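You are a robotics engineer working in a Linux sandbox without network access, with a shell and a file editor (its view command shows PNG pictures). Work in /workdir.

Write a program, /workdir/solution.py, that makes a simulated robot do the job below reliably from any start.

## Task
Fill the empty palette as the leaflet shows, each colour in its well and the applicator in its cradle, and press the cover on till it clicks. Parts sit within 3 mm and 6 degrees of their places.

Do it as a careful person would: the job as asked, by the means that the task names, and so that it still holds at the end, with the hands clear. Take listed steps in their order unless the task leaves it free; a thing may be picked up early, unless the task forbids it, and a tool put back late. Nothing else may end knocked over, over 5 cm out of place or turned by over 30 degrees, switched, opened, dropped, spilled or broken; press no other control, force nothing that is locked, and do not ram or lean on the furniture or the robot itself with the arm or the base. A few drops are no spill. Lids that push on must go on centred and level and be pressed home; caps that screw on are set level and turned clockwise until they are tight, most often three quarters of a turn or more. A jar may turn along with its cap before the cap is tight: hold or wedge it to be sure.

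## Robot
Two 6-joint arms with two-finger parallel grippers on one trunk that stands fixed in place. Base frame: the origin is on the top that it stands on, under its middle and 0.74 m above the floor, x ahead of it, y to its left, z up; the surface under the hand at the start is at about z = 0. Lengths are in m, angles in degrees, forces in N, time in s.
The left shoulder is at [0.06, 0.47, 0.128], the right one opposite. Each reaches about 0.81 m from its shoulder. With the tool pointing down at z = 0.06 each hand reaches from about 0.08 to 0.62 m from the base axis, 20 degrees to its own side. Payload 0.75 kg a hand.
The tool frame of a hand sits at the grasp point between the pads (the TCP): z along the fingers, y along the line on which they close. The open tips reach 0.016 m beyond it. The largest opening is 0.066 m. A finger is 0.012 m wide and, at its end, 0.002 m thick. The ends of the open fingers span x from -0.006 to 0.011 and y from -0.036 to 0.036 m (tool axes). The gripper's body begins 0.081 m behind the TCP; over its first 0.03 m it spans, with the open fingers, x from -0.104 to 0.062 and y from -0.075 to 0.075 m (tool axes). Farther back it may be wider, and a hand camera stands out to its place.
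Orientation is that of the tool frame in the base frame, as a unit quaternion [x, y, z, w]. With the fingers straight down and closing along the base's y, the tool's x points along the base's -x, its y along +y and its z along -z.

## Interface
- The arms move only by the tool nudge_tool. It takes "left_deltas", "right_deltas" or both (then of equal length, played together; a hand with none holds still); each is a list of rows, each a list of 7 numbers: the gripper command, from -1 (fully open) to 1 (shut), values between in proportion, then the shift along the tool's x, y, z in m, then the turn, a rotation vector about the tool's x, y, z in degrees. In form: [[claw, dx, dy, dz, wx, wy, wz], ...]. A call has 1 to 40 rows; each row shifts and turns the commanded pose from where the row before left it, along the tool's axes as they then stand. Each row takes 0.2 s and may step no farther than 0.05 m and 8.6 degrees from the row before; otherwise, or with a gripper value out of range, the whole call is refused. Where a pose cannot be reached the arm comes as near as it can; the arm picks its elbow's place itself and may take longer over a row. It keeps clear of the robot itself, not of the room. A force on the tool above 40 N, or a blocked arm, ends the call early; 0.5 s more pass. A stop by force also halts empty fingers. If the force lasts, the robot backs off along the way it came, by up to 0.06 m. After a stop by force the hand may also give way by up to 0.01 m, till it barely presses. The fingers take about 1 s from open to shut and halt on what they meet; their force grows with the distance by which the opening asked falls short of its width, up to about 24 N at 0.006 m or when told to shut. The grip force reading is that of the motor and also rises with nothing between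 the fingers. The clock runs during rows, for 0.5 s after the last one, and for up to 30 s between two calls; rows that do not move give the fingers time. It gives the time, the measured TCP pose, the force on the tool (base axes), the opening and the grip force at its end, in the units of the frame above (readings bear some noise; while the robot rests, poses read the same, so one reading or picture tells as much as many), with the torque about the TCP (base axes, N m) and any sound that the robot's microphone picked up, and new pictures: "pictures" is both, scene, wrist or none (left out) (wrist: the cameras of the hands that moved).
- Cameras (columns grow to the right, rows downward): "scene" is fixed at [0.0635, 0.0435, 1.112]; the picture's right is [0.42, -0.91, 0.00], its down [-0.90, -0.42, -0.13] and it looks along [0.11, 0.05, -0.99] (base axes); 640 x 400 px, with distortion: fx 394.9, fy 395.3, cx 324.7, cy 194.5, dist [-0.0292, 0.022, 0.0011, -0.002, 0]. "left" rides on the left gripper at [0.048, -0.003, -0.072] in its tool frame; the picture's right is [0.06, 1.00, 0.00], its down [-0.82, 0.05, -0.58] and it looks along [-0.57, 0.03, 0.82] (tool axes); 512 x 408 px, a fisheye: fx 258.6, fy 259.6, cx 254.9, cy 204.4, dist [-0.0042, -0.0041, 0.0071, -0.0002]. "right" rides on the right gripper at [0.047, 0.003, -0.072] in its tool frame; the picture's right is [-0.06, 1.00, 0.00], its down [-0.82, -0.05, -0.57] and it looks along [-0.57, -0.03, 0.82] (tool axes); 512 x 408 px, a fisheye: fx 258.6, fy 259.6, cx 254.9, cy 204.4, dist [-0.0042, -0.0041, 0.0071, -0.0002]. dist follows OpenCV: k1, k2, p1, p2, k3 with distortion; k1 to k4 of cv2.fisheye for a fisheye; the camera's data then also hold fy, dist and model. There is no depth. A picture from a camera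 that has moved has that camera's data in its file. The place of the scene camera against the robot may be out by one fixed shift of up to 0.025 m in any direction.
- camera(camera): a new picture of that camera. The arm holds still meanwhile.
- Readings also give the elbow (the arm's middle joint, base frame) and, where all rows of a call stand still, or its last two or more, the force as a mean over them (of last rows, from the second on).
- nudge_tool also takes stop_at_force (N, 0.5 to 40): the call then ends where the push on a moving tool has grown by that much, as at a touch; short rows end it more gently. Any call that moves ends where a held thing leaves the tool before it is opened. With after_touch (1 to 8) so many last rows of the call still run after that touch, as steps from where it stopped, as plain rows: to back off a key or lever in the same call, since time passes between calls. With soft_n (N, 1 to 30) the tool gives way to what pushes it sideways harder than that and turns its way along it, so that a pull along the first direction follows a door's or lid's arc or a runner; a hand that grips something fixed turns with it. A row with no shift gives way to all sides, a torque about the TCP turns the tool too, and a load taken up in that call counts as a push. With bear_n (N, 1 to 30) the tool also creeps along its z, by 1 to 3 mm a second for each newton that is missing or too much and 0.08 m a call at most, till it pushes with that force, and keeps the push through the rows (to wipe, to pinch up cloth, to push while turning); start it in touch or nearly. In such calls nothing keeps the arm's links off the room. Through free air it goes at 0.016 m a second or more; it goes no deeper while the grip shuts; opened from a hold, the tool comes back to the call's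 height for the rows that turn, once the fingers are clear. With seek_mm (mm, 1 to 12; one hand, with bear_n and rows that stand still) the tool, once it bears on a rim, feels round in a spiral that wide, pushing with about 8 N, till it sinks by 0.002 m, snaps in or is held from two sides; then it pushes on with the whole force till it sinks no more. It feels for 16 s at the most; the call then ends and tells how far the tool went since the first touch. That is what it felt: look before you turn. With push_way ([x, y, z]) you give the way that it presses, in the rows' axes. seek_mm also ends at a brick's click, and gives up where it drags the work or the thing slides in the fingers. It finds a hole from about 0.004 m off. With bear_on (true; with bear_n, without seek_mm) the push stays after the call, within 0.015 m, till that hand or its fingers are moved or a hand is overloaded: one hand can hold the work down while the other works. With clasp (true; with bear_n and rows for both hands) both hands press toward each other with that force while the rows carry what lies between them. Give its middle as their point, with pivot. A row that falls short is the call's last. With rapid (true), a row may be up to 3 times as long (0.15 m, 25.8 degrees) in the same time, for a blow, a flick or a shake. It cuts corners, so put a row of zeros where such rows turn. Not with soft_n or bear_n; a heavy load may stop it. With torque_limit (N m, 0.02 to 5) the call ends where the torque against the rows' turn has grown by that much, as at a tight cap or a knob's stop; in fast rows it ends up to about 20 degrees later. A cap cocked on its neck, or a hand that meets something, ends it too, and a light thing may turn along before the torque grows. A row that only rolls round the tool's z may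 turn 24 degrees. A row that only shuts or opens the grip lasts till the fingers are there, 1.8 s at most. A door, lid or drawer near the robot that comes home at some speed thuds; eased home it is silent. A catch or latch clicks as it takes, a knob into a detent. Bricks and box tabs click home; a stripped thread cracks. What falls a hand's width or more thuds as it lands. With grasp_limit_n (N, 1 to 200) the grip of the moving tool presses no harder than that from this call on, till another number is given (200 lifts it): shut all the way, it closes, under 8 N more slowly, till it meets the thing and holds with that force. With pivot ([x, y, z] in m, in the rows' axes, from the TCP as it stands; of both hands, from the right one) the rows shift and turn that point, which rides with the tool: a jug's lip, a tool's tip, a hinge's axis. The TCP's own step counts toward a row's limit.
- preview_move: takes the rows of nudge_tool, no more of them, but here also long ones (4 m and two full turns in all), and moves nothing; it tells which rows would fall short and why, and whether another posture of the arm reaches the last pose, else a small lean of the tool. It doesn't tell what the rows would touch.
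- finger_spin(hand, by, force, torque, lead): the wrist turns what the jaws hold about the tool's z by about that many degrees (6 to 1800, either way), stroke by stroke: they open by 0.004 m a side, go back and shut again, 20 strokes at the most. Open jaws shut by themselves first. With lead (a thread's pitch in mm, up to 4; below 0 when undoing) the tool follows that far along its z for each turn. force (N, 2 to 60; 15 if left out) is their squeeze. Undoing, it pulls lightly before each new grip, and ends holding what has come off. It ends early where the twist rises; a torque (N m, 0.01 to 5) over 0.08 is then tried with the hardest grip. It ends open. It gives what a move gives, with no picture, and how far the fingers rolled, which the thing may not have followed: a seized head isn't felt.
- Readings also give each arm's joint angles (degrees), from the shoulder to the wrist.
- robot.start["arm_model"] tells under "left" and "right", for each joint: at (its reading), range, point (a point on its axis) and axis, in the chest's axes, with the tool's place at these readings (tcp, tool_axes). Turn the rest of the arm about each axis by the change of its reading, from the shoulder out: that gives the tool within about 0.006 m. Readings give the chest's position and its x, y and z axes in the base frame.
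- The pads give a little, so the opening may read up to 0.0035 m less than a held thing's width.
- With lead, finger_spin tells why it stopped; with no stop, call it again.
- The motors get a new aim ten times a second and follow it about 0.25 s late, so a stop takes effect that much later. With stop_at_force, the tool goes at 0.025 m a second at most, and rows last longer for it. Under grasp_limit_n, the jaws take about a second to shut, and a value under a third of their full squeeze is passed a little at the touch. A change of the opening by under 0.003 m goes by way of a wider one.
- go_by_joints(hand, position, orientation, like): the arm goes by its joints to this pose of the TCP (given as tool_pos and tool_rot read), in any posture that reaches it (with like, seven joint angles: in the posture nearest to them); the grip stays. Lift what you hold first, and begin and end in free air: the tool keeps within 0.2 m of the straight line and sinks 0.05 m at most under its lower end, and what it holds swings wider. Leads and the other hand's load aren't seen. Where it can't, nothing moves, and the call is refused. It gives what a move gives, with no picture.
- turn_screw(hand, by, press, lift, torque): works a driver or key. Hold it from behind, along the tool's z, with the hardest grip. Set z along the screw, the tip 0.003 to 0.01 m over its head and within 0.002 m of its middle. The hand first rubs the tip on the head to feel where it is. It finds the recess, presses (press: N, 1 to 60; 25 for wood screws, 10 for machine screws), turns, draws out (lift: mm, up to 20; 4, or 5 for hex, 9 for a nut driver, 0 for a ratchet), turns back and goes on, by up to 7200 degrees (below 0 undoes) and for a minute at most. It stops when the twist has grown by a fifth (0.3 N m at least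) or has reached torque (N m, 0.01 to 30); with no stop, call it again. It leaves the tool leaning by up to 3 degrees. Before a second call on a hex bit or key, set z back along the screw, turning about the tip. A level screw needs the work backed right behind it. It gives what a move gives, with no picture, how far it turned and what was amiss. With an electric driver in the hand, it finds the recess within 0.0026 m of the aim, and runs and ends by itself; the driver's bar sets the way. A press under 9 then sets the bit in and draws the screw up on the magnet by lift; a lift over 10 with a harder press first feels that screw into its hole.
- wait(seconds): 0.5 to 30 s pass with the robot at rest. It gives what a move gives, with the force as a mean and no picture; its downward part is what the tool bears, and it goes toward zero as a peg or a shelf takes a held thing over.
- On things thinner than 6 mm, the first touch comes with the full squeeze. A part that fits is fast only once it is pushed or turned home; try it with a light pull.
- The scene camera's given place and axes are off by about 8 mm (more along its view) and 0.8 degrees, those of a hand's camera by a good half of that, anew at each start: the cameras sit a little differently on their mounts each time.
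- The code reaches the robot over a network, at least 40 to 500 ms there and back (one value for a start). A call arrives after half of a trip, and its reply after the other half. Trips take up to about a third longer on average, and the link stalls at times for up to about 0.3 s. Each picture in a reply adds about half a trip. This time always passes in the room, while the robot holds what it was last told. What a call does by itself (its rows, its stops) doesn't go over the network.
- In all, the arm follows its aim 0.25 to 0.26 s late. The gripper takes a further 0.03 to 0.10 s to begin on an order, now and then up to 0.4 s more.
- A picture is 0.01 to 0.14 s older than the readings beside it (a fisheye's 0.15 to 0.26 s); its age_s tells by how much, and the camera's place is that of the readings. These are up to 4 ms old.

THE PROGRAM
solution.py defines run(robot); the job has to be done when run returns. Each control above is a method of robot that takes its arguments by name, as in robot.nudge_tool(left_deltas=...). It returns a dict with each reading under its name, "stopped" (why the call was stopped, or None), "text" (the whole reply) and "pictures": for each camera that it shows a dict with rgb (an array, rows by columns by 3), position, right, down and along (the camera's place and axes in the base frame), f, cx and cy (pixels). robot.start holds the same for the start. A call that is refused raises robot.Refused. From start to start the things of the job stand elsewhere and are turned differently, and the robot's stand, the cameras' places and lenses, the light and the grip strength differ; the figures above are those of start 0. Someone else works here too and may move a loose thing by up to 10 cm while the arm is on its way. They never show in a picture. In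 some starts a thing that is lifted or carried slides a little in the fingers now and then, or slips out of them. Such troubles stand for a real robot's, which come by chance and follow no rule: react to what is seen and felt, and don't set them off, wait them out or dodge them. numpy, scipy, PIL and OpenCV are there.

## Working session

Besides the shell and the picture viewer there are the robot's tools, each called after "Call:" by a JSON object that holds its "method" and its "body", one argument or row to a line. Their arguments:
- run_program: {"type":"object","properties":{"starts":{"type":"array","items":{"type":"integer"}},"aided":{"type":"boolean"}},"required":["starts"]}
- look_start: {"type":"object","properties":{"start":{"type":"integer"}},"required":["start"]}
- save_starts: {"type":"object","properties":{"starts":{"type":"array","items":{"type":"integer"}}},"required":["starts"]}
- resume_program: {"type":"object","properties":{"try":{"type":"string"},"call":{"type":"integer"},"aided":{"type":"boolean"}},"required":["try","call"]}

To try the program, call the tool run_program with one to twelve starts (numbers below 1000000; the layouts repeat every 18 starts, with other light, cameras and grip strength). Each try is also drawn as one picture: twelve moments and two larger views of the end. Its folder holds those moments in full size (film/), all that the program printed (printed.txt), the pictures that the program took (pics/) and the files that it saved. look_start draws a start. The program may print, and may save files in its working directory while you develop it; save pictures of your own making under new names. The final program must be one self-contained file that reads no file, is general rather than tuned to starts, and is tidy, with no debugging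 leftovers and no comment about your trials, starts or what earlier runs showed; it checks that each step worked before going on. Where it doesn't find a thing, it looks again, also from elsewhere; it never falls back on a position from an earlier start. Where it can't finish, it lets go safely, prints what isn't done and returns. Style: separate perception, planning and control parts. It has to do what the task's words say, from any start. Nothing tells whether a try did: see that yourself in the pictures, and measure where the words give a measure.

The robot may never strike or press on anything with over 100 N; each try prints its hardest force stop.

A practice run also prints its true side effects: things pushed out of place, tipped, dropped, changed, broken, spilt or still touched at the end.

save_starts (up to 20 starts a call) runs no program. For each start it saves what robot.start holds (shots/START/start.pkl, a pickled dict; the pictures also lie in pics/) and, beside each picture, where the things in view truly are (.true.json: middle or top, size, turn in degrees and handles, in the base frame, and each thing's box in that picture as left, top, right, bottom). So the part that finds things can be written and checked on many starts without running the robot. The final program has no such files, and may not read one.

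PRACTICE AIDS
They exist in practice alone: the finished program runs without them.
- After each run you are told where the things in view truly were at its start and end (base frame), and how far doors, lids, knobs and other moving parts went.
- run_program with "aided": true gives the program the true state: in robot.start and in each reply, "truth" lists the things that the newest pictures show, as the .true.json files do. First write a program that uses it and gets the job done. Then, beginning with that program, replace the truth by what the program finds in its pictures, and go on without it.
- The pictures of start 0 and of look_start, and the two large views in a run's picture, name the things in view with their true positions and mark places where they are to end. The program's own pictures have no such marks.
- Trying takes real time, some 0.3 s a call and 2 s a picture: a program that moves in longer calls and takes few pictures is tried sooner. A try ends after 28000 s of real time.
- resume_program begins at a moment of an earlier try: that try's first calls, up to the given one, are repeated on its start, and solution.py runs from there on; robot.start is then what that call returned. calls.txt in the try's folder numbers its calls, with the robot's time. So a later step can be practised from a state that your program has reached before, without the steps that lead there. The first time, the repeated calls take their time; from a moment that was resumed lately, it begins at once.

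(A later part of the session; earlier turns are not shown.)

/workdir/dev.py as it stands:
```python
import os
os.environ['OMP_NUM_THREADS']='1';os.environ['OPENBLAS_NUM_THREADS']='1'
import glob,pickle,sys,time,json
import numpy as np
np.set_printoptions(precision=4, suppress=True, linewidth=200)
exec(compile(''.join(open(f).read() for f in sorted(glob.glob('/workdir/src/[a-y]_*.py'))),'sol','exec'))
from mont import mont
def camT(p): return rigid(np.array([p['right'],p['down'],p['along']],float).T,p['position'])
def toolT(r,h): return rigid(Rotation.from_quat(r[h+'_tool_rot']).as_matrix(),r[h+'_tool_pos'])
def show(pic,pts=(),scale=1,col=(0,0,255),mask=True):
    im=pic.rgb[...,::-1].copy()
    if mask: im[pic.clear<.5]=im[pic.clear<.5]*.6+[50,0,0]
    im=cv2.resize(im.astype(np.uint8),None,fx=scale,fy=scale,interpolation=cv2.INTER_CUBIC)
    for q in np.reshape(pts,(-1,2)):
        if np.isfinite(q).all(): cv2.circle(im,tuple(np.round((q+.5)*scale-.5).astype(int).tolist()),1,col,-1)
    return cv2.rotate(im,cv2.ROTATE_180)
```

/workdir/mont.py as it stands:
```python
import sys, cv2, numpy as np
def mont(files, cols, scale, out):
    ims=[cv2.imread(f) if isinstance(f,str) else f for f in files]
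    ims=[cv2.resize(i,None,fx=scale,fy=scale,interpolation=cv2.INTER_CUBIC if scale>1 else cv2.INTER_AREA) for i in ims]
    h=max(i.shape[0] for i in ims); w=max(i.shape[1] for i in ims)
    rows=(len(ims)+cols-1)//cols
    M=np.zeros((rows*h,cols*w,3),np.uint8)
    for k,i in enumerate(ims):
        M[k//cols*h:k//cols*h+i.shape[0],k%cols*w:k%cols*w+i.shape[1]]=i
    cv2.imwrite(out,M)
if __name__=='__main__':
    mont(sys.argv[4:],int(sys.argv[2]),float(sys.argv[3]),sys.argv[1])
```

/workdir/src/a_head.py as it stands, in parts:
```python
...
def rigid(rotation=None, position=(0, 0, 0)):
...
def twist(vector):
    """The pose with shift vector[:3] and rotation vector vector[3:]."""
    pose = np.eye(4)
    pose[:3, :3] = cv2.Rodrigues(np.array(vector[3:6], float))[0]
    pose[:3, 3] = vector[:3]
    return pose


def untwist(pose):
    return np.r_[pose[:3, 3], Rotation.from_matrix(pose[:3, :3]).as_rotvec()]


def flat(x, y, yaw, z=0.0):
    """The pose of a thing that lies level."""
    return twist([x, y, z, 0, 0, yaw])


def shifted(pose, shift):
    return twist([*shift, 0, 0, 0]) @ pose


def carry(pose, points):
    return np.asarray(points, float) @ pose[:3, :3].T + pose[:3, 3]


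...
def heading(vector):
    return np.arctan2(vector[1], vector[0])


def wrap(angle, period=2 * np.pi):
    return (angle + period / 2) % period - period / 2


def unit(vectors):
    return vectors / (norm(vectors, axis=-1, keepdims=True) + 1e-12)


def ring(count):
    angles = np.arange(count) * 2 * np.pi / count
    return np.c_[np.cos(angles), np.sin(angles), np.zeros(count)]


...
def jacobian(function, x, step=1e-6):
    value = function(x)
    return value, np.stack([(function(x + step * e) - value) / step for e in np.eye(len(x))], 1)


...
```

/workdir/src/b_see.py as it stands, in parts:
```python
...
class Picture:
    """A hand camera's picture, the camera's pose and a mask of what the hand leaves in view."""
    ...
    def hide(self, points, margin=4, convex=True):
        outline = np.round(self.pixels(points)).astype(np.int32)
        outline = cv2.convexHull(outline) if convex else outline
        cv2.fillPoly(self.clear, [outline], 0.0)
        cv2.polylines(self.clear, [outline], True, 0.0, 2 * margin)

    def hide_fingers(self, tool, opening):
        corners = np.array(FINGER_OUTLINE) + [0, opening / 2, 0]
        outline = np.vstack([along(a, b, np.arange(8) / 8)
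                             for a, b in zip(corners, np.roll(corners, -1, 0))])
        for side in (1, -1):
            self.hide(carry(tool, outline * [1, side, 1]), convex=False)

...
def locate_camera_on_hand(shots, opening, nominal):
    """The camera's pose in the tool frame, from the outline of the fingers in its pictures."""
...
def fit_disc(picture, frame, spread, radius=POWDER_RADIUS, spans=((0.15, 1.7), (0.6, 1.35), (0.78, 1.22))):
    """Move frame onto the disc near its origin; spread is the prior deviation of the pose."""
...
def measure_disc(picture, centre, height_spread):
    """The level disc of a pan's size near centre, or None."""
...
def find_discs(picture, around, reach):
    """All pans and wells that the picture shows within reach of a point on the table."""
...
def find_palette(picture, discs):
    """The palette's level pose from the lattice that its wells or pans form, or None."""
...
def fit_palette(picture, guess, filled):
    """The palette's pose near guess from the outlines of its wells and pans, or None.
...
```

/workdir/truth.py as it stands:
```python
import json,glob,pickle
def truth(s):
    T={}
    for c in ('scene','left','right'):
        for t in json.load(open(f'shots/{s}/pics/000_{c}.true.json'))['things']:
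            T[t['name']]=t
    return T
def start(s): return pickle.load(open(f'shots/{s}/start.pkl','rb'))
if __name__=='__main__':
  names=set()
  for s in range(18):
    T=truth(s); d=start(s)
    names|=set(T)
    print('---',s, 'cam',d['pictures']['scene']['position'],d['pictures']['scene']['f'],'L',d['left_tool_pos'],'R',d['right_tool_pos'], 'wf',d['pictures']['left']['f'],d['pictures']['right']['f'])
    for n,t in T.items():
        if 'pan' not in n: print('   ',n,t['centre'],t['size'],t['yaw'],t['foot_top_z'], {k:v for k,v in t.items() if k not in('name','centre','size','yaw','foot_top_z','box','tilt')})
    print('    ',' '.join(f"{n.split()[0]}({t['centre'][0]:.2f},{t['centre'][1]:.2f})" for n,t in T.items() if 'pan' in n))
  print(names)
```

```bash
cd /workdir; python -c "
from truth import *
d=start(0)
import pprint
pprint.pprint(d['arm_model'],width=200,compact=True)
print({k:v for k,v in d.items() if k not in('pictures','arm_model','text')})
print({k:v for k,v in d['pictures']['left'].items() if k!='rgb'})
print(d['text'][:1500])
for s in range(18): 
  d=start(s);print(d['chest position'],d['chest axes'][0],d['arm_model']['left']['point'][:2])
"; python - <<'E'
import pickle
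L=pickle.load(open('/workdir/runs/003_start0/log.pkl','rb'))
print([(i,e['tag']) for i,e in enumerate(L)])
print(L[3]['r']['text'][:2500])
E
```

```text
{'left': {'at': [3.33, -11.28, 0.0, 96.2, -0.04, 96.22, 3.32],
          'axis': [[0.0, 0.0, -1.0], [0.058, 0.9983, 0.0], [0.0, 0.0, 0.0], [0.058, 0.9983, 0.0], [-0.9944, 0.0578, -0.0885], [0.058, 0.9983, 0.0007], [0.0199, -0.0018, 0.9998]],
          'point': [[0.06, 0.47, -0.048], [0.06, 0.47, 0.0], [0.06, 0.47, 0.0], [0.0597, 0.47, 0.3059], [0.2586, 0.4585, 0.3236], [0.358, 0.4527, 0.3324], [0.356, 0.4529, 0.2277]],
          'range': [[-175.0, 175.0], [-104.0, 70.0], [0.0, 0.0], [2.0, 178.0], [-175.0, 175.0], [-105.0, 126.0], [-175.0, 175.0]],
          'slides': [False, False, False, False, False, False, False],
          'tcp': [0.3541, 0.453, 0.1327],
          'tool_axes': [[-0.9998, -0.0007, 0.0191], [-0.0006, 1.0, 0.0019], [-0.0191, 0.0018, -0.9998]]},
 'right': {'at': [56.91, 49.52, 0.0, 15.02, 0.13, 116.99, 56.35],
           'axis': [[0.0, 0.0, 1.0], [-0.8378, 0.546, 0.0], [0.0, 0.0, 0.0], [-0.8378, 0.546, 0.0], [0.493, 0.7565, 0.4297], [-0.8384, 0.5451, 0.0021], [-0.0165, -0.0214, -0.9996]],
           'point': [[0.06, -0.47, -0.048], [0.06, -0.47, 0.0], [0.06, -0.47, 0.0], [0.2057, -0.2464, 0.1495], [0.3043, -0.0951, 0.2354], [0.3536, -0.0195, 0.2784], [0.3519, -0.0217, 0.1737]],
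           'range': [[-175.0, 175.0], [-104.0, 70.0], [0.0, 0.0], [2.0, 178.0], [-175.0, 175.0], [-105.0, 126.0], [-175.0, 175.0]],
           'slides': [False, False, False, False, False, False, False],
           'tcp': [0.3504, -0.0237, 0.0787],
           'tool_axes': [[-0.9998, -0.0098, 0.0159], [-0.0101, 0.9997, -0.0213], [-0.0157, -0.0214, -0.9996]]}}
{'stopped': None, 't': 0.0, 'left_tool_pos': [0.3542, 0.4531, 0.2606], 'left_tool_rot': [-0.001, 1.0, 0.001, -0.01], 'left_wrist_force': [-0.7, 0.2, 0.4], 'left_ft_torque': [-0.02, -0.03, -0.03], 'left_opening': 0.0661, 'left_grasp_force': 0.1, 'left_joint angles': [3.3, -11.3, 0.0, 96.2, 0.0, 96.2, 3.3], 'left_elbow': [0.0607, 0.4701, 0.4401], 'right_tool_pos': [0.3504, -0.0234, 0.2067], 'right_tool_rot': [-0.005, 1.0, -0.01, -0.008], 'right_wrist_force': [-1.2, -1.5, -1.0], 'right_ft_torque': [0.02, -0.02, -0.02], 'right_opening': 0.0663, 'right_grasp_force': 0.0, 'right_joint angles': [56.9, 49.5, 0.0, 15.0, 0.1, 117.0, 56.4], 'right_elbow': [0.2064, -0.2456, 0.2787], 'chest position': [-0.0, 0.0001, 0.128], 'chest axes': [[1.0, 0.0004, 0.0], [-0.0004, 1.0, 0.0], [0.0, 0.0, 1.0]]}
{'position': array([0.3078, 0.4503, 0.3325]), 'right': array([-0.0613,  0.9981,  0.003 ]), 'down': array([0.827 , 0.0492, 0.5601]), 'along': array([ 0.5589,  0.0369, -0.8284]), 'f': 258.6, 'cx': 254.9, 'cy': 204.4, 'fy': 259.6, 'dist': array([-0.0042, -0.0041,  0.0071, -0.0002]), 'model': 'fisheye', 'age_s': 0.218}
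t: 0.0
left_tool_pos: [0.3542, 0.4531, 0.2606]
left_tool_rot: [-0.001, 1.0, 0.001, -0.01]
left_wrist_force: [-0.7, 0.2, 0.4]
left_ft_torque: [-0.02, -0.03, -0.03]
left_opening: 0.0661
left_grasp_force: 0.1
left_joint angles: [3.3, -11.3, 0.0, 96.2, 0.0, 96.2, 3.3]
left_elbow: [0.0607, 0.4701, 0.4401]
right_tool_pos: [0.3504, -0.0234, 0.2067]
right_tool_rot: [-0.005, 1.0, -0.01, -0.008]
right_wrist_force: [-1.2, -1.5, -1.0]
right_ft_torque: [0.02, -0.02, -0.02]
right_opening: 0.0663
right_grasp_force: 0.0
right_joint angles: [56.9, 49.5, 0.0, 15.0, 0.1, 117.0, 56.4]
right_elbow: [0.2064, -0.2456, 0.2787]
chest position: [-0.0, 0.0001, 0.128]
chest axes: [[1.0, 0.0004, 0.0], [-0.0004, 1.0, 0.0], [0.0, 0.0, 1.0]]
[-0.0, 0.0001, 0.128] [1.0, 0.0004, 0.0] [[0.06, 0.47, -0.048], [0.06, 0.47, 0.0]]
[0.0001, -0.0001, 0.1282] [1.0, 0.0, 0.0] [[0.06, 0.47, -0.048], [0.06, 0.47, 0.0]]
[-0.0001, 0.0, 0.1281] [1.0, 0.0004, 0.0] [[0.06, 0.47, -0.048], [0.06, 0.47, 0.0]]
[0.0, 0.0, 0.1279] [1.0, 0.0, 0.0] [[0.06, 0.47, -0.048], [0.06, 0.47, 0.0]]
[-0.0002, -0.0002, 0.1279] [1.0, 0.0004, 0.0] [[0.06, 0.47, -0.048], [0.06, 0.47, 0.0]]
[0.0001, 0.0002, 0.1279] [1.0, 0.0004, 0.0] [[0.06, 0.47, -0.048], [0.06, 0.47, 0.0]]
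[-0.0001, 0.0, 0.128] [1.0, 0.0, 0.0] [[0.06, 0.47, -0.048], [0.06, 0.47, 0.0]]
[-0.0, 0.0, 0.1281] [1.0, 0.0, 0.0] [[0.06, 0.47, -0.048], [0.06, 0.47, 0.0]]
[0.0, 0.0001, 0.1279] [1.0, 0.0, 0.0] [[0.06, 0.47, -0.048], [0.06, 0.47, 0.0]]
[0.0, 0.0, 0.128] [1.0, 0.0004, 0.0] [[0.06, 0.47, -0.048], [0.06, 0.47, 0.0]]
[-0.0, -0.0001, 0.1281] [1.0, 0.0004, 0.0] [[0.06, 0.47, -0.048], [0.06, 0.47, 0.0]]
[-0.0, 0.0002, 0.1281] [1.0, 0.0004, 0.0] [[0.06, 0.47, -0.048], [0.06, 0.47, 0.0]]
[0.0, -0.0, 0.1279] [1.0, 0.0004, 0.0] [[0.06, 0.47, -0.048], [0.06, 0.47, 0.0]]
[-0.0001, 0.0001, 0.1281] [1.0, 0.0, 0.0] [[0.06, 0.47, -0.048], [0.06, 0.47, 0.0]]
[-0.0, 0.0001, 0.128] [1.0, 0.0004, 0.0] [[0.06, 0.47, -0.048], [0.06, 0.47, 0.0]]
[-0.0001, -0.0001, 0.1281] [1.0, 0.0, 0.0] [[0.06, 0.47, -0.048], [0.06, 0.47, 0.0]]
[-0.0001, 0.0, 0.1281] [1.0, 0.0004, 0.0] [[0.06, 0.47, -0.048], [0.06, 0.47, 0.0]]
[0.0, -0.0, 0.128] [1.0, 0.0, 0.0] [[0.06, 0.47, -0.048], [0.06, 0.47, 0.0]]
[(0, 'start'), (1, 'a'), (2, 'same'), (3, 'same'), (4, 'b'), (5, 'c'), (6, 'cradle'), (7, 'cradle2'), (8, 'cradle3'), (9, 'd'), (10, 'x+'), (11, 'x+'), (12, 'x+'), (13, 'x+'), (14, 'x+'), (15, 'x+'), (16, 'x+'), (17, 'x+'), (18, 'x-'), (19, 'x-'), (20, 'x-'), (21, 'x-'), (22, 'x-'), (23, 'x-'), (24, 'x-'), (25, 'x-'), (26, 'z-'), (27, 'z-'), (28, 'z-'), (29, 'z-'), (30, 'z-'), (31, 'z-'), (32, 'z-'), (33, 'z-'), (34, 'z+'), (35, 'z+'), (36, 'z+'), (37, 'z+'), (38, 'z+'), (39, 'z+'), (40, 'z+'), (41, 'z+'), (42, 'leaf'), (43, 'leaf2'), (44, 'cover'), (45, 'cover2'), (46, 'x'), (47, 'app'), (48, 'app'), (49, 'app'), (50, 'pan'), (51, 'pan')]
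t: 2.8
left_tool_pos: [0.3543, 0.4529, 0.2605]
left_tool_rot: [0.0, 1.0, 0.001, -0.01]
left_wrist_force: [0.5, -0.3, 1.0]
left_mean force: [1.15, -0.03, 0.91]
left_ft_torque: [-0.03, 0.06, -0.02]
left_opening: 0.0661
left_grasp_force: 0.1
left_joint angles: [3.3, -11.3, 0.0, 96.2, 0.0, 96.2, 3.3]
left_elbow: [0.0607, 0.4701, 0.4401]
right_tool_pos: [0.331, -0.0206, 0.142]
right_tool_rot: [-0.002, 1.0, -0.006, -0.003]
right_wrist_force: [2.9, 6.2, 0.1]
right_mean force: [4.1, 6.06, 1.52]
right_ft_torque: [-0.01, 0.02, 0.02]
right_opening: 0.0663
right_grasp_force: 0.2
right_joint angles: [58.9, 36.9, 0.0, 51.3, 0.0, 92.7, 58.6]
right_elbow: [0.1761, -0.2731, 0.3308]
right joints allow a turn about the tool's z of: [110.0, -230.0]
chest position: [-0.0, 0.0001, 0.128]
chest axes: [[1.0, 0.0, 0.0], [0.0, 1.0, 0.0], [0.0, 0.0, 1.0]]
```

```bash
cd /workdir; ls runs/003_start0 runs/003_start0/film
```

```text
runs/003_start0:
calls.txt
film
film.png
log.pkl
pics
printed.txt
solution.py

runs/003_start0/film:
00_0s.png
01_6s.png
02_12s.png
03_17s.png
04_23s.png
05_28s.png
06_34s.png
07_39s.png
08_40s.png
09_46s.png
10_52s.png
11_55s.png
```

```bash
cd /workdir; cat > src/c_model.py <<'E'

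# ----------------------------------------------------------------------------------------------
# Perception: where the hands truly are
# ----------------------------------------------------------------------------------------------

TURNING_JOINTS = [0, 1, 3, 4, 5, 6]


class Chain:
    """An arm's kinematics, from the model that the robot gives of itself."""

    def __init__(self, start, side):
        model = start["arm_model"][side]
        chest = rigid(np.transpose(start["chest axes"]), start["chest position"])
        self.zero = np.radians(model["at"])[TURNING_JOINTS]
        self.limits = np.radians(model["range"])[TURNING_JOINTS]
        self.points = carry(chest, model["point"])[TURNING_JOINTS]
        self.axes = unit(np.array(model["axis"])[TURNING_JOINTS] @ chest[:3, :3].T)
        self.tool = chest @ rigid(np.transpose(model["tool_axes"]), model["tcp"])
        self.shoulder = self.points[1]
        self.wrist_length = norm(self.points[4] - self.tool[:3, 3])

    def links(self, joints):
        """The tool's pose, and the axes of the joints with a point on each."""
        pose, axes, points = np.eye(4), [], []
        for axis, point, angle in zip(self.axes, self.points, joints - self.zero):
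            axes.append(pose[:3, :3] @ axis)
            points.append(carry(pose, point))
            turn = twist([0, 0, 0, *(axis * angle)])
            turn[:3, 3] = point - turn[:3, :3] @ point
            pose = pose @ turn
        return pose @ self.tool, np.array(axes), np.array(points)

    def forward(self, joints):
        return self.links(joints)[0]

    def slopes(self, joints):
        pose, axes, points = self.links(joints)
        return pose, np.hstack([np.cross(axes, pose[:3, 3] - points), axes]).T

    def inverse(self, goal, near):
        joints = np.array(near, float)
        for _ in range(25):
            pose, slope = self.slopes(joints)
            error = gap(goal, pose)
            if np.abs(error).max() < 1e-6:
                break
            step = np.linalg.solve(slope.T @ slope + 1e-5 * np.eye(6), slope.T @ error)
            joints += step / max(1.0, np.abs(step).max() / 0.5)
            joints[2] = np.clip(joints[2], *self.limits[2])
        return joints


class Calibration:
    """A Kalman filter over the palette's pose and each arm's errors.

    An arm's errors are an offset at each joint and a fixed pose between tool and fingers.
    """

    def __init__(self, start):
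        self.chains = {side: Chain(start, side) for side in ("left", "right")}
        self.parts = {"left": slice(3, 15), "right": slice(15, 27)}
        arm = np.r_[np.radians([1.5, 1.5, 1.5, 3.0, 2.0, 2.0]), [0.004] * 3, np.radians([0.5] * 3)]
        self.state = np.zeros(27)
        self.covariance = np.diag(np.r_[1.0, 1.0, 1.0, arm, arm] ** 2)

    @property
    def palette(self):
        return flat(*self.state[:3])

    def hand(self, side, joints, state=None):
        """The fingers' true pose at these joint readings."""
        errors = (self.state if state is None else state)[self.parts[side]]
        return self.chains[side].forward(joints + errors[:6]) @ twist(errors[6:])

    def joints(self, side, hand, near):
        """The joint readings at which the fingers truly have this pose."""
        errors = self.state[self.parts[side]]
        return self.chains[side].inverse(hand @ inv(twist(errors[6:])), near + errors[:6]) - errors[:6]

    def observe(self, side, joints, palette, information):
        """Take in the palette's pose as the hand's camera shows it at these joint readings."""
        in_hand = inv(self.hand(side, joints)) @ palette
        place = np.r_[palette[:2, 3], heading(palette[:3, 0])]
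        change = np.r_[place[:2] - self.state[:2], wrap(place[2] - self.state[2])]
        if norm(change[:2]) > 0.03 or abs(change[2]) > 0.15:
            self.state[:3] = place
            self.covariance[:3, :3] += np.eye(3) * 0.1 ** 2

        def misfit(state):
            return untwist(inv(flat(*state[:3])) @ self.hand(side, joints, state) @ in_hand)

        noise = 4 * inv(information) + np.diag(np.square([0.0006] * 3 + [0.002] * 3))
        for doubt in (0.0003, 0.003, 0.03):
            covariance = self.covariance.copy()
            covariance[:3, :3] += np.diag(np.square([doubt, doubt, 5 * doubt]))
            error, slope = jacobian(misfit, self.state)
            if error @ np.linalg.solve(slope @ covariance @ slope.T + noise, error) < 20:
                break
        state = self.state
        for _ in range(3):
            error, slope = jacobian(misfit, state)
            gain = covariance @ slope.T @ inv(slope @ covariance @ slope.T + noise)
            state = self.state - gain @ (error + slope @ (self.state - state))
        self.state, self.covariance = state, covariance - gain @ slope @ covariance
E
cat > src/e_control.py <<'E'

# ----------------------------------------------------------------------------------------------
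# Control
# ----------------------------------------------------------------------------------------------

class Arm:
    """Moves one hand by true poses, making up for the play that friction gives each joint.

    A joint rests at its command plus sag, less play in the direction in which it last moved.
    Both are learnt from the readings as the arm works.
    """
    PLAY = np.radians([0.28, 0.8, 0.7, 0.2, 0.33, 0.45])
    LEVERS = np.array([0.5, 0.5, 0.35, 0.2, 0.2, 0.02])

    def __init__(self, robot, side, calibration):
        self.robot, self.side, self.calibration = robot, side, calibration
        self.chain = calibration.chains[side]
        self.take(robot.start)
        self.command = self.joints.copy()
        self.sag, self.play, self.way = np.radians([0, 0.5, 0, 0, 0.3, 0]), self.PLAY.copy(), np.zeros(6)
        self.claw = -1.0
        shot = robot.start["pictures"][side]
        camera = rigid(np.transpose([shot["right"], shot["down"], shot["along"]]), shot["position"])
        self.mount = inv(self.chain.forward(self.joints)) @ camera

    def take(self, reply):
        self.reply = reply
        tool = rigid(Rotation.from_quat(self.reading("tool_rot")).as_matrix(), self.reading("tool_pos"))
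        self.joints = self.chain.inverse(tool, np.radians(self.reading("joint angles"))[TURNING_JOINTS])

    def reading(self, name):
        return self.reply[f"{self.side}_{name}"]

    @property
    def hand(self):
        return self.calibration.hand(self.side, self.joints)

    def joints_for(self, hand, near=None):
        return self.calibration.joints(self.side, hand, self.joints if near is None else near)

    def send(self, commands, hold=0, **options):
        """Command these joint angles one after the other; tells whether the move ran to its end."""
        rows, aim = [], self.chain.forward(self.command)
        for command in commands:
            goal = self.chain.forward(command)
            step = untwist(inv(aim) @ goal)
            count = int(max(norm(step[:3]) / 0.048, norm(step[3:]) / np.radians(8.4))) + 1
            for left in range(count, 0, -1):
                step = untwist(inv(aim) @ goal) / left
                rows.append([self.claw, *step[:3].tolist(), *np.degrees(step[3:]).tolist()])
                aim = aim @ twist(step)
        rows += [[self.claw, 0, 0, 0, 0, 0, 0]] * hold
        for first in range(0, len(rows), 40):
            extra = options if first + 40 >= len(rows) else {}
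            self.take(self.robot.nudge_tool(**{f"{self.side}_deltas": rows[first:first + 40]}, **extra))
            if self.reply["stopped"]:
                self.command = self.joints - self.sag
                return False
        if len(commands):
            self.command = np.array(commands[-1])
        return True

    def follow(self, path, free=True, tolerance=0.0002, **options):
        """Lead the joints through a list of wanted readings; free tells that nothing will be touched."""
        start, previous, way = self.joints, self.joints, self.way.copy()
        command, commands, driven = self.command, [], np.zeros(6, bool)
        for joints in path:
            moving = np.abs(joints - previous) * self.LEVERS > tolerance / 2
            way = np.where(moving, np.sign(joints - previous), way)
            if not commands:
                commands.append(np.where(moving, previous - self.sag + way * self.play, command))
            command = np.where(moving, joints - self.sag + way * self.play, command)
            previous, driven = np.where(moving, joints, previous), driven | moving
            commands.append(command)
        done = self.send(commands, **options)
        if done and free:
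            self.learn(start, way, driven)
        self.way = way
        return done

    def learn(self, start, way, driven):
        surprise = np.where(driven, self.joints - self.command - self.sag + way * self.play, 0.0)
        travel = self.joints - start
        turned_back = driven & (way == -self.way) & (np.abs(travel).max() < np.radians(2.5))
        stuck = turned_back & (way * travel * self.LEVERS < 0.0001) & (way * surprise < 0)
        surprise = surprise - stuck * way * 0.15 * self.PLAY
        play = np.clip(self.play - turned_back * way * surprise / 2, 0.3 * self.PLAY, 2.5 * self.PLAY)
        self.sag += surprise + way * (play - self.play)
        self.play = play

    def line(self, goal, step=0.03):
        """Joint readings that lead the hand to goal, evenly in height and slowing at the end."""
        start, end = self.hand, self.joints_for(goal)
        size = max(norm(goal[:3, 3] - start[:3, 3]) / step, np.abs(end - self.joints).max() / np.radians(7))
        count = int(size) + 1
        shares = np.r_[np.arange(1, count) / count, 1 - 0.3 / count]
        path = []
        for share in shares:
            joints = self.joints + share * (end - self.joints)
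            pose = self.calibration.hand(self.side, joints)
            pose[2, 3] = start[2, 3] + share * (goal[2, 3] - start[2, 3])
            path.append(self.joints_for(pose, joints))
        return path + [end]

    def go(self, goal, within=0.004, tries=4, step=0.03):
        """Bring the hand to goal through free air; tells whether it got there."""
        for _ in range(tries):
            if not self.follow(self.line(goal, step), tolerance=within / 3, hold=1):
                return False
            error = gap(goal, self.hand)
            if norm(error[:3]) < within and norm(error[3:]) < 0.008 + 5 * within:
                return True
        return False

    def open_to(self, width):
        self.claw = float(np.clip(1 - 2 * width / FULL_OPENING, -1, 1))
        self.send([], hold=3)

    def shoot(self):
        self.take(self.robot.camera(camera=self.side))
        return self.reply["pictures"][self.side]

    def look(self, shot=None):
        picture = Picture(shot or self.shoot(), self.hand @ self.mount)
        picture.hide_fingers(self.hand, self.reading("opening"))
        return picture
E
cat > build.py <<'E'
import glob,sys
parts=sorted(glob.glob('/workdir/src/[a-y]_*.py'))+sys.argv[1:]
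open('/workdir/solution.py','w').write('\n'.join(open(f).read() for f in parts))
E
cat > x_log.py <<'E'

import pickle
np.set_printoptions(precision=2, suppress=True, linewidth=200)
LOG=[]
def note(**k): LOG.append(k)
def dump(): pickle.dump(LOG,open('log.pkl','wb'))
def hand_pose(position, yaw, tilt):
    return rigid(Rotation.from_euler("yz", [-tilt, yaw]).as_matrix() @ np.diag([-1.0, 1, -1]), position)
_send=Arm.send
def send(self,commands,hold=0,**o):
    d=_send(self,commands,hold,**o)
    note(kind='send',side=self.side,cmd=self.command.copy(),q=self.joints.copy(),sag=self.sag.copy(),play=self.play.copy(),reply={k:v for k,v in self.reply.items() if k!='pictures'})
    if self.reply['stopped']: print('STOP',self.reply['stopped'])
    return d
Arm.send=send
_look=Arm.look
def look(self,shot=None,tag=''):
    shot=shot or self.shoot()
    note(kind='look',tag=tag,side=self.side,shot=dict(shot),hand=self.hand,mount=self.mount,q=self.joints.copy(),opening=self.reading('opening'),truth=self.reply.get('truth'),state=self.calibration.state.copy())
    return _look(self,shot)
Arm.look=look
E
cat > x1.py <<'E'
D=np.radians
def see_palette(arm,filled,tag,pic=None):
    pic=pic or arm.look(tag=tag);F=fit_palette(pic,arm.calibration.palette,filled)
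    if F is None: print('no fit',tag);return None,pic
    print(tag,'innov',untwist(inv(arm.calibration.palette)@F[0])*[1e3,1e3,1e3,57.3,57.3,57.3])
    ih=inv(arm.hand)@F[0];arm.calibration.observe(arm.side,arm.joints,*F)
    pic.pose=arm.hand@arm.mount
    return arm.hand@ih,pic
def run(robot):
  try: main(robot)
  finally: dump()
def main(robot):
    note(kind='start',start=robot.start)
    T={t['name']:t for t in robot.start['truth']}
    cal=Calibration(robot.start);L=Arm(robot,'left',cal);R=Arm(robot,'right',cal)
    R.go(hand_pose([0.3,-0.45,0.25],0,0),0.01)
    A=L;filled=np.zeros(12,bool);shots=[]
    for p in [(0.36,0.36,0.27,0,-10),(0.16,0.22,0.25,-60,-10),(0.25,0.06,0.25,-40,-5)]:
        A.go(hand_pose(p[:3],D(p[3]),D(p[4])),0.01);shots.append(A.shoot())
    A.mount=locate_camera_on_hand(shots,A.reading('opening'),A.mount)
    pic=A.look(shots[-1]);P=find_palette(pic,find_discs(pic,pic.eye+.1*pic.pose[:3,2],.3));F=fit_palette(pic,P,filled);cal.observe(A.side,A.joints,*F)
    c=cal.palette[:3,3];u=unit((c-A.chain.shoulder)*[1,1,0]);az=heading(u)
    for back,z,dy,t in[(0.07,0.10,-45,5),(0.07,0.10,45,5),(0.04,0.06,0,15)]:
        A.go(hand_pose(c-back*u+z*UP,az+D(dy),D(t)));see_palette(A,filled,'cal')
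    print('state',np.degrees(cal.state[3:9]),cal.state[9:12]*1e3,np.degrees(cal.state[12:15]))
    wells=np.argsort(norm(carry(cal.palette,WELLS)-A.chain.shoulder,axis=1))
    pans=sorted([t for n,t in T.items() if 'pan' in n],key=lambda t:norm(np.subtract(t['centre'],[.3,.25,0])))
    for k,(t,w) in enumerate(zip(pans,wells[:6])):
        well=carry(cal.palette,WELLS[w]);rr=norm((well-A.chain.shoulder)[:2]);tilt=np.clip(np.arcsin((rr-.555)/.2),0,.35)
        top=np.array([*t['centre'][:2],t['foot_top_z'][1]]);yaw=heading(top-A.chain.shoulder)
        def at(top,yaw,up):
            H=hand_pose([0,0,0],yaw,tilt);H[:3,3]=top+(up-PAN_HEIGHT+0.0045+0.0054*abs(np.sin(tilt)))*UP-TIP_Z*H[:3,2];return H
        A.claw=1-2*.05/FULL_OPENING
        for up in(0.06,0.022):
            A.go(at(top,yaw,up),0.002);pic=A.look(tag='pan');d=measure_disc(pic,top,0.005)
            if d is None: print('no pan');break
            print(t['name'],up,'moved',(d.centre-top)*1e3,d.support);top=d.centre
        if d is None: continue
        A.go(at(top,yaw,0),0.0008,step=.01);print('grasp err',gap(at(top,yaw,0),A.hand)[:3]*1e3)
        A.claw=1.0;A.send([],hold=5,grasp_limit_n=15);print('opening',A.reading('opening'),A.reading('grasp_force'))
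        held=inv(A.hand)@rigid(None,top)
        A.go(at(top,yaw,0.035),0.004)
        yaw=heading(well-A.chain.shoulder);A.go(at(well+0.021*UP,yaw,0.025),0.002)
        off=[0,0.001,0.0015,0.002,0.003,0.003][k]
        for up in(0.008,0.006,None):
            pic=A.look(tag='held');f,s=fit_disc(pic,A.hand@held,[.003]*3+[.05,.05,1e-4]);h2=inv(A.hand)@f;print('held',s,untwist(inv(held)@h2)*[1e3,1e3,1e3,57.3,57.3,57.3]);held=h2
            pic.hide(carry(f,np.vstack([ring(16)*PAN_RADIUS,ring(16)*PAN_RADIUS-PAN_HEIGHT*UP])),3)
            P,_=see_palette(A,filled,'over',pic)
            if P is None:P=cal.palette
            seat=P@rigid(None,WELLS[w]+(FLOOR_Z+PAN_HEIGHT)*UP);f=A.hand@held
            print('   pan rel seat',gap(f,seat)[:3]*1e3,'tilt',np.degrees((P[:3,:3].T@f[:3,2])[:2]))
            def goal(up):
                G=A.hand.copy();G[:3,3]+=seat[:3,3]-f[:3,3]+up*UP+[off,0,0];return G
            if up is None:break
            G=goal(up);print('   reached',A.go(G,0.0003,tries=5,step=.01),gap(G,A.hand)[:3]*1e3)
        G=goal(-0.002)
        if k<5: A.follow(A.line(G,0.002),free=False,hold=2)
        else:
            A.follow(A.line(goal(0.004),0.002),free=False);A.send([],hold=2,bear_n=8,seek_mm=5);print(A.reply['text'][:300],A.reply['text'][-500:])
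        print('   pressed',gap(G,A.hand)[:3]*1e3,A.reading('wrist_force'),[l for l in A.reply['text'].split('\n') if 'sound' in l or 'click' in l])
        pic=A.look(tag='pressed');f,s=fit_disc(pic,A.hand@held,[.003]*3+[.05,.05,1e-4])
        pic.hide(carry(f,np.vstack([ring(16)*PAN_RADIUS,ring(16)*PAN_RADIUS-PAN_HEIGHT*UP])),3);fh=inv(A.hand)@f
        P,_=see_palette(A,filled,'pressed',pic);f=A.hand@fh
        if P is not None: print('   OFF',off,'pan rel seat',gap(f,P@rigid(None,WELLS[w]+.021*UP))[:3]*1e3,'tilt',np.degrees((P[:3,:3].T@f[:3,2])[:2]))
        A.open_to(0.037);print([l for l in A.reply['text'].split('\n') if 'sound' in l or 'click' in l]);A.go(shifted(A.hand,0.04*UP),step=.01)
        filled[w]=True
        P,pic=see_palette(A,filled,'after');seat=P@rigid(None,WELLS[w]+.021*UP);f,s=fit_disc(pic,seat,[.003]*3+[.1,.1,1e-4])
        print('   AFTER',s,gap(f,seat)[:3]*1e3,np.degrees((P[:3,:3].T@f[:3,2])[:2]),[(x['centre'],x['tilt']) for x in A.reply['truth'] if x['name']==t['name']])
E
python build.py x_log.py x1.py; python -c "import ast;ast.parse(open('solution.py').read())"
```

```text
(no output)
```

Call:
{"method": "run_program", "body": {
  "starts": [0],
  "aided": true
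}}

```text
start 0: the program crashed; ended at 8 s after 4 calls; force stops 0; side effects: none; picture: runs/005_start0/film.png
truly, at the start (base frame, m): empty palette middle [0.345, -0.018, 0.009], turned -90.0 degrees; cream eyeshadow pan middle [0.155, 0.164, 0.007], turned 169.0 degrees; yellow eyeshadow pan middle [0.533, 0.392, 0.007], turned 122.0 degrees; orange eyeshadow pan middle [0.136, 0.276, 0.007], turned -74.0 degrees; red eyeshadow pan middle [0.244, 0.464, 0.007], turned -34.0 degrees; pink eyeshadow pan middle [0.411, 0.446, 0.007], turned -162.0 degrees; purple eyeshadow pan middle [0.265, 0.173, 0.011], turned -164.0 degrees; blue eyeshadow pan middle [0.181, -0.091, 0.007], turned -37.0 degrees; teal eyeshadow pan middle [0.227, 0.406, 0.007], turned -15.0 degrees; green eyeshadow pan middle [0.181, 0.093, 0.007], turned -47.0 degrees; brown eyeshadow pan middle [0.471, -0.003, 0.007], turned 125.0 degrees; grey eyeshadow pan middle [0.434, 0.238, 0.011], turned -38.0 degrees; black eyeshadow pan middle [0.574, 0.334, 0.007], turned 44.0 degrees; double-ended applicator middle [0.098, -0.278, 0.005], turned 95.0 degrees; clear palette cover middle [0.364, -0.325, 0.024], turned -104.0 degrees; gold eyeshadow pan middle [0.376, 0.333, 0.011], turned 90.0 degrees
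truly, at the end (base frame, m): empty palette middle [0.345, -0.018, 0.009], turned -90.0 degrees; cream eyeshadow pan middle [0.155, 0.164, 0.007], turned 169.0 degrees; yellow eyeshadow pan middle [0.533, 0.392, 0.007], turned 122.0 degrees; orange eyeshadow pan middle [0.136, 0.276, 0.007], turned -74.0 degrees; red eyeshadow pan middle [0.244, 0.464, 0.007], turned -34.0 degrees; pink eyeshadow pan middle [0.411, 0.446, 0.007], turned -162.0 degrees; purple eyeshadow pan middle [0.265, 0.173, 0.011], turned -164.0 degrees; blue eyeshadow pan middle [0.181, -0.091, 0.007], turned -37.0 degrees; teal eyeshadow pan middle [0.227, 0.406, 0.007], turned -15.0 degrees; green eyeshadow pan middle [0.181, 0.093, 0.007], turned -47.0 degrees; brown eyeshadow pan middle [0.471, -0.003, 0.007], turned 125.0 degrees; grey eyeshadow pan middle [0.434, 0.238, 0.011], turned -38.0 degrees; black eyeshadow pan middle [0.574, 0.334, 0.007], turned 44.0 degrees; double-ended applicator middle [0.098, -0.278, 0.005], turned 95.0 degrees; clear palette cover middle [0.364, -0.325, 0.024], turned -104.0 degrees; gold eyeshadow pan middle [0.376, 0.333, 0.011], turned 90.0 degrees
Traceback (most recent call last):
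  File "solution.py", line 707, in run
    try: main(robot)
         ~~~~^^^^^^^
  File "solution.py", line 716, in main
    A.go(hand_pose(p[:3],D(p[3]),D(p[4])),0.01);shots.append(A.shoot())
                                                             ~~~~~~~^^
  File "solution.py", line 668, in shoot
    self.take(self.robot.camera(camera=self.side))
    ~~~~~~~~~^^^^^^^^^^^^^^^^^^^^^^^^^^^^^^^^^^^^^
  File "solution.py", line 576, in take
    tool = rigid(Rotation.from_quat(self.reading("tool_rot")).as_matrix(), self.reading("tool_pos"))
                                    ~~~~~~~~~~~~^^^^^^^^^^^^
  File "solution.py", line 580, in reading
    return self.reply[f"{self.side}_{name}"]
           ~~~~~~~~~~^^^^^^^^^^^^^^^^^^^^^^^
KeyError: 'left_tool_rot'
```

```bash
cd /workdir; python - <<'E'
s=open('src/e_control.py').read()
s=s.replace("        self.take(self.robot.camera(camera=self.side))\n","        self.send([], hold=1, pictures=\"wrist\")\n")
open('src/e_control.py','w').write(s)
E
python build.py x_log.py x1.py
```

```text
(no output)
```

Call:
{"method": "run_program", "body": {
  "starts": [0],
  "aided": true
}}

```text
start 0: the program crashed; ended at 83 s after 52 calls; force stops 0; side effects: none; picture: runs/006_start0/film.png
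truly, at the start (base frame, m): empty palette middle [0.345, -0.018, 0.009], turned -90.0 degrees; cream eyeshadow pan middle [0.155, 0.164, 0.007], turned 169.0 degrees; yellow eyeshadow pan middle [0.533, 0.392, 0.007], turned 122.0 degrees; orange eyeshadow pan middle [0.136, 0.276, 0.007], turned -74.0 degrees; red eyeshadow pan middle [0.244, 0.464, 0.007], turned -34.0 degrees; pink eyeshadow pan middle [0.411, 0.446, 0.007], turned -162.0 degrees; purple eyeshadow pan middle [0.265, 0.173, 0.011], turned -164.0 degrees; blue eyeshadow pan middle [0.181, -0.091, 0.007], turned -37.0 degrees; teal eyeshadow pan middle [0.227, 0.406, 0.007], turned -15.0 degrees; green eyeshadow pan middle [0.181, 0.093, 0.007], turned -47.0 degrees; brown eyeshadow pan middle [0.471, -0.003, 0.007], turned 125.0 degrees; grey eyeshadow pan middle [0.434, 0.238, 0.011], turned -38.0 degrees; black eyeshadow pan middle [0.574, 0.334, 0.007], turned 44.0 degrees; double-ended applicator middle [0.098, -0.278, 0.005], turned 95.0 degrees; clear palette cover middle [0.364, -0.325, 0.024], turned -104.0 degrees; gold eyeshadow pan middle [0.376, 0.333, 0.011], turned 90.0 degrees
truly, at the end (base frame, m): empty palette middle [0.293, -0.01, 0.009], turned -89.0 degrees; cream eyeshadow pan middle [0.155, 0.164, 0.007], turned 169.0 degrees; yellow eyeshadow pan middle [0.533, 0.392, 0.007], turned 122.0 degrees; orange eyeshadow pan middle [0.136, 0.276, 0.007], turned -74.0 degrees; pink eyeshadow pan middle [0.411, 0.446, 0.007], turned -162.0 degrees; purple eyeshadow pan middle [0.315, 0.051, 0.019], turned -170.0 degrees; blue eyeshadow pan middle [0.181, -0.091, 0.007], turned -37.0 degrees; green eyeshadow pan middle [0.181, 0.093, 0.007], turned -47.0 degrees; brown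 eyeshadow pan middle [0.471, -0.003, 0.007], turned 125.0 degrees; grey eyeshadow pan middle [0.434, 0.238, 0.011], turned -38.0 degrees; black eyeshadow pan middle [0.574, 0.334, 0.007], turned 44.0 degrees; double-ended applicator middle [0.098, -0.278, 0.005], turned 95.0 degrees; clear palette cover middle [0.364, -0.325, 0.024], turned -104.0 degrees; eyeshadow pan tray middle [0.345, 0.242, 0.005], turned -90.0 degrees; palette cover tray middle [0.337, -0.318, 0.005], turned -104.0 degrees; palette leaflet middle [0.608, 0.04, 0.133], turned -91.0 degrees
cal innov [ 1.74 -5.93  0.16  0.68  0.05 -0.07]
cal innov [ 1.08 -1.26 -0.47  0.36 -0.    0.03]
no fit cal
state [ 0.17 -0.24  0.02  2.07  1.81 -0.7 ] [ 4.02  0.03 -0.34] [ 0.03 -0.12  0.03]
purple eyeshadow pan 0.06 moved [-10.38  -6.57  -5.05] 1.0
purple eyeshadow pan 0.022 moved [0.04 0.68 3.17] 1.0
grasp err [ 0.55  0.63 -0.33]
opening 0.0285 13.2
held 0.55 [-0.56  0.6   2.99 -0.39  2.12 -0.03]
no fit over
   pan rel seat [-2.04  1.1  27.09] tilt [0.63 2.51]
   reached False [ 0.42 -0.96  0.66]
held 0.625 [ 0.54 -0.23 -0.42 -1.25 -2.66  0.  ]
no fit over
   pan rel seat [-0.02  0.72  6.8 ] tilt [-0.59  0.07]
   reached False [-0.05  0.7   0.12]
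held 0.625 [ 0.09  0.07 -0.53 -2.84 -1.8   0.  ]
no fit over
   pan rel seat [ 0.11 -0.71  5.47] tilt [-3.3  -1.26]
   pressed [-0.95  0.57 -5.15] [-0.2, -1.3, 11.2] []
no fit pressed
[]
no fit after
Traceback (most recent call last):
  File "solution.py", line 707, in run
    try: main(robot)
         ~~~~^^^^^^^
  File "solution.py", line 764, in main
    P,pic=see_palette(A,filled,'after');seat=P@rigid(None,WELLS[w]+.021*UP);f,s=fit_disc(pic,seat,[.003]*3+[.1,.1,1e-4])
                                             ~^~~~~~~~~~~~~~~~~~~~~~~~~~~~~
ValueError: matmul: Input operand 0 does not have enough dimensions (has 0, gufunc core with signature (n?,k),(k,m?)->(n?,m?) requires 1)
```

```bash
cd /workdir; cat $(ls -d runs/* | tail -1)/printed.txt | cut -c1-220
```

```text
cal innov [ 1.74 -5.93  0.16  0.68  0.05 -0.07]
cal innov [ 1.08 -1.26 -0.47  0.36 -0.    0.03]
no fit cal
state [ 0.17 -0.24  0.02  2.07  1.81 -0.7 ] [ 4.02  0.03 -0.34] [ 0.03 -0.12  0.03]
purple eyeshadow pan 0.06 moved [-10.38  -6.57  -5.05] 1.0
purple eyeshadow pan 0.022 moved [0.04 0.68 3.17] 1.0
grasp err [ 0.55  0.63 -0.33]
opening 0.0285 13.2
held 0.55 [-0.56  0.6   2.99 -0.39  2.12 -0.03]
no fit over
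   pan rel seat [-2.04  1.1  27.09] tilt [0.63 2.51]
   reached False [ 0.42 -0.96  0.66]
held 0.625 [ 0.54 -0.23 -0.42 -1.25 -2.66  0.  ]
no fit over
   pan rel seat [-0.02  0.72  6.8 ] tilt [-0.59  0.07]
   reached False [-0.05  0.7   0.12]
held 0.625 [ 0.09  0.07 -0.53 -2.84 -1.8   0.  ]
no fit over
   pan rel seat [ 0.11 -0.71  5.47] tilt [-3.3  -1.26]
   pressed [-0.95  0.57 -5.15] [-0.2, -1.3, 11.2] []
no fit pressed
[]
no fit after
Traceback (most recent call last):
  File "solution.py", line 707, in run
    try: main(robot)
         ~~~~^^^^^^^
  File "solution.py", line 764, in main
    P,pic=see_palette(A,filled,'after');seat=P@rigid(None,WELLS[w]+.021*UP);f,s=fit_disc(pic,seat,[.003]*3+[.1,.1,1e-4])
                                             ~^~~~~~~~~~~~~~~~~~~~~~~~~~~~~
ValueError: matmul: Input operand 0 does not have enough dimensions (has 0, gufunc core with signature (n?,k),(k,m?)->(n?,m?) requires 1)
```

```bash
cd /workdir; cat > vl.py <<'E'
from dev import *
def load(run): return pickle.load(open(glob.glob(f'/workdir/runs/{run}*/log.pkl')[0],'rb'))
def picof(e):
    p=Picture(e['shot'],e['hand']@e['mount']);p.hide_fingers(e['hand'],e['opening']);return p
if __name__=='__main__':
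    L=[e for e in load(sys.argv[1]) if e['kind']=='look'];ims=[]
    idx=eval(sys.argv[2]) if len(sys.argv)>2 else range(len(L))
    for i in idx:
        if i>=len(L):break
        e=L[i];im=show(picof(e),mask=False);cv2.putText(im,f"{i} {e['tag']}",(5,20),0,.6,(0,255,255),2);ims.append(im)
    mont(ims,int(sys.argv[3]) if len(sys.argv)>3 else 4,float(sys.argv[4]) if len(sys.argv)>4 else 0.8,'v/a.png')
E
python vl.py 006; python - <<'E'
import sys;sys.path.insert(0,'/workdir')
from vl import *
for e in load('006'):
    if e['kind']=='look': print(e['tag'],[(t['centre'],t['yaw']) for t in e['truth'] or [] if t['name']=='empty palette'])
E
```

```text
 [([0.345, -0.018, 0.009], -90.0)]
cal [([0.345, -0.018, 0.009], -90.0)]
cal [([0.345, -0.018, 0.009], -90.0)]
cal [([0.293, -0.01, 0.009], -89.0)]
pan [([0.293, -0.01, 0.009], -89.0)]
pan [([0.293, -0.01, 0.009], -89.0)]
held [([0.293, -0.01, 0.009], -89.0)]
held [([0.293, -0.01, 0.009], -89.0)]
held [([0.293, -0.01, 0.009], -89.0)]
pressed [([0.293, -0.01, 0.009], -89.0)]
after [([0.293, -0.01, 0.009], -89.0)]
```

View /workdir/v/a.png

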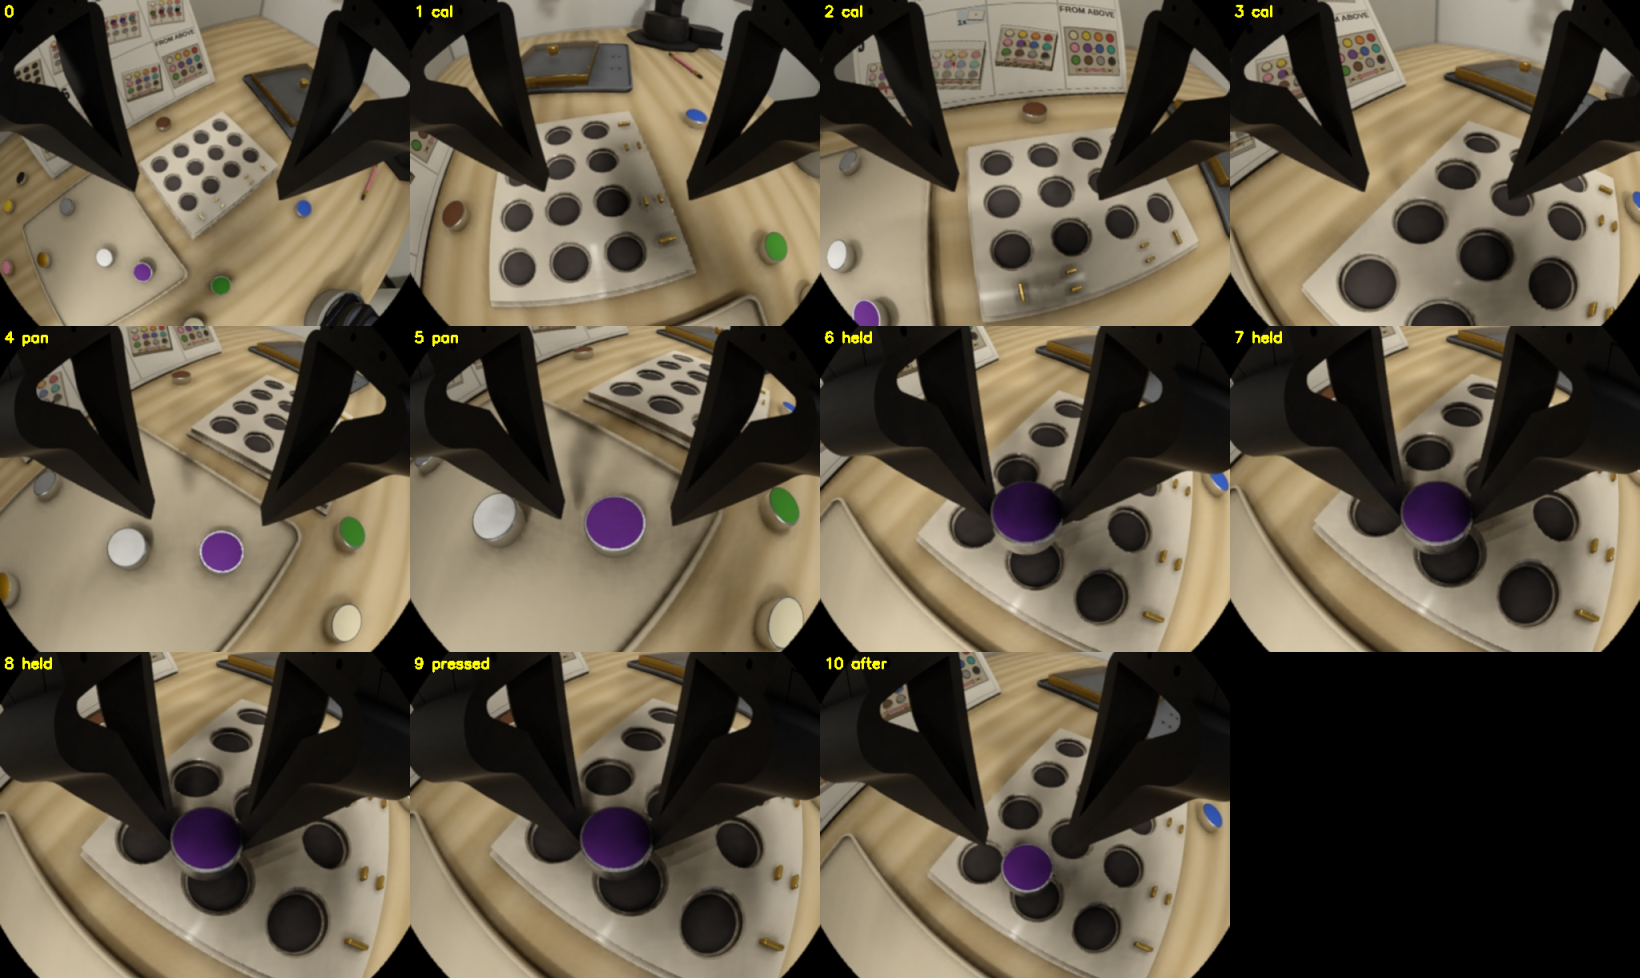

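```bash
cd /workdir; cat > t2.py <<'E'
from vl import *
L=[e for e in load('006') if e['kind']=='look'];ims=[]
for i in (5,8,10):
    im=show(picof(L[i]),mask=False);c={5:(255,250),8:(258,240),10:(258,270)}[i]
    im=im[c[1]-70:c[1]+70,c[0]-70:c[0]+70];ims.append((255*(im/255)**.6).astype(np.uint8))
mont(ims,3,4,'v/a.png')
E
python t2.py
```

```text
(no output)
```

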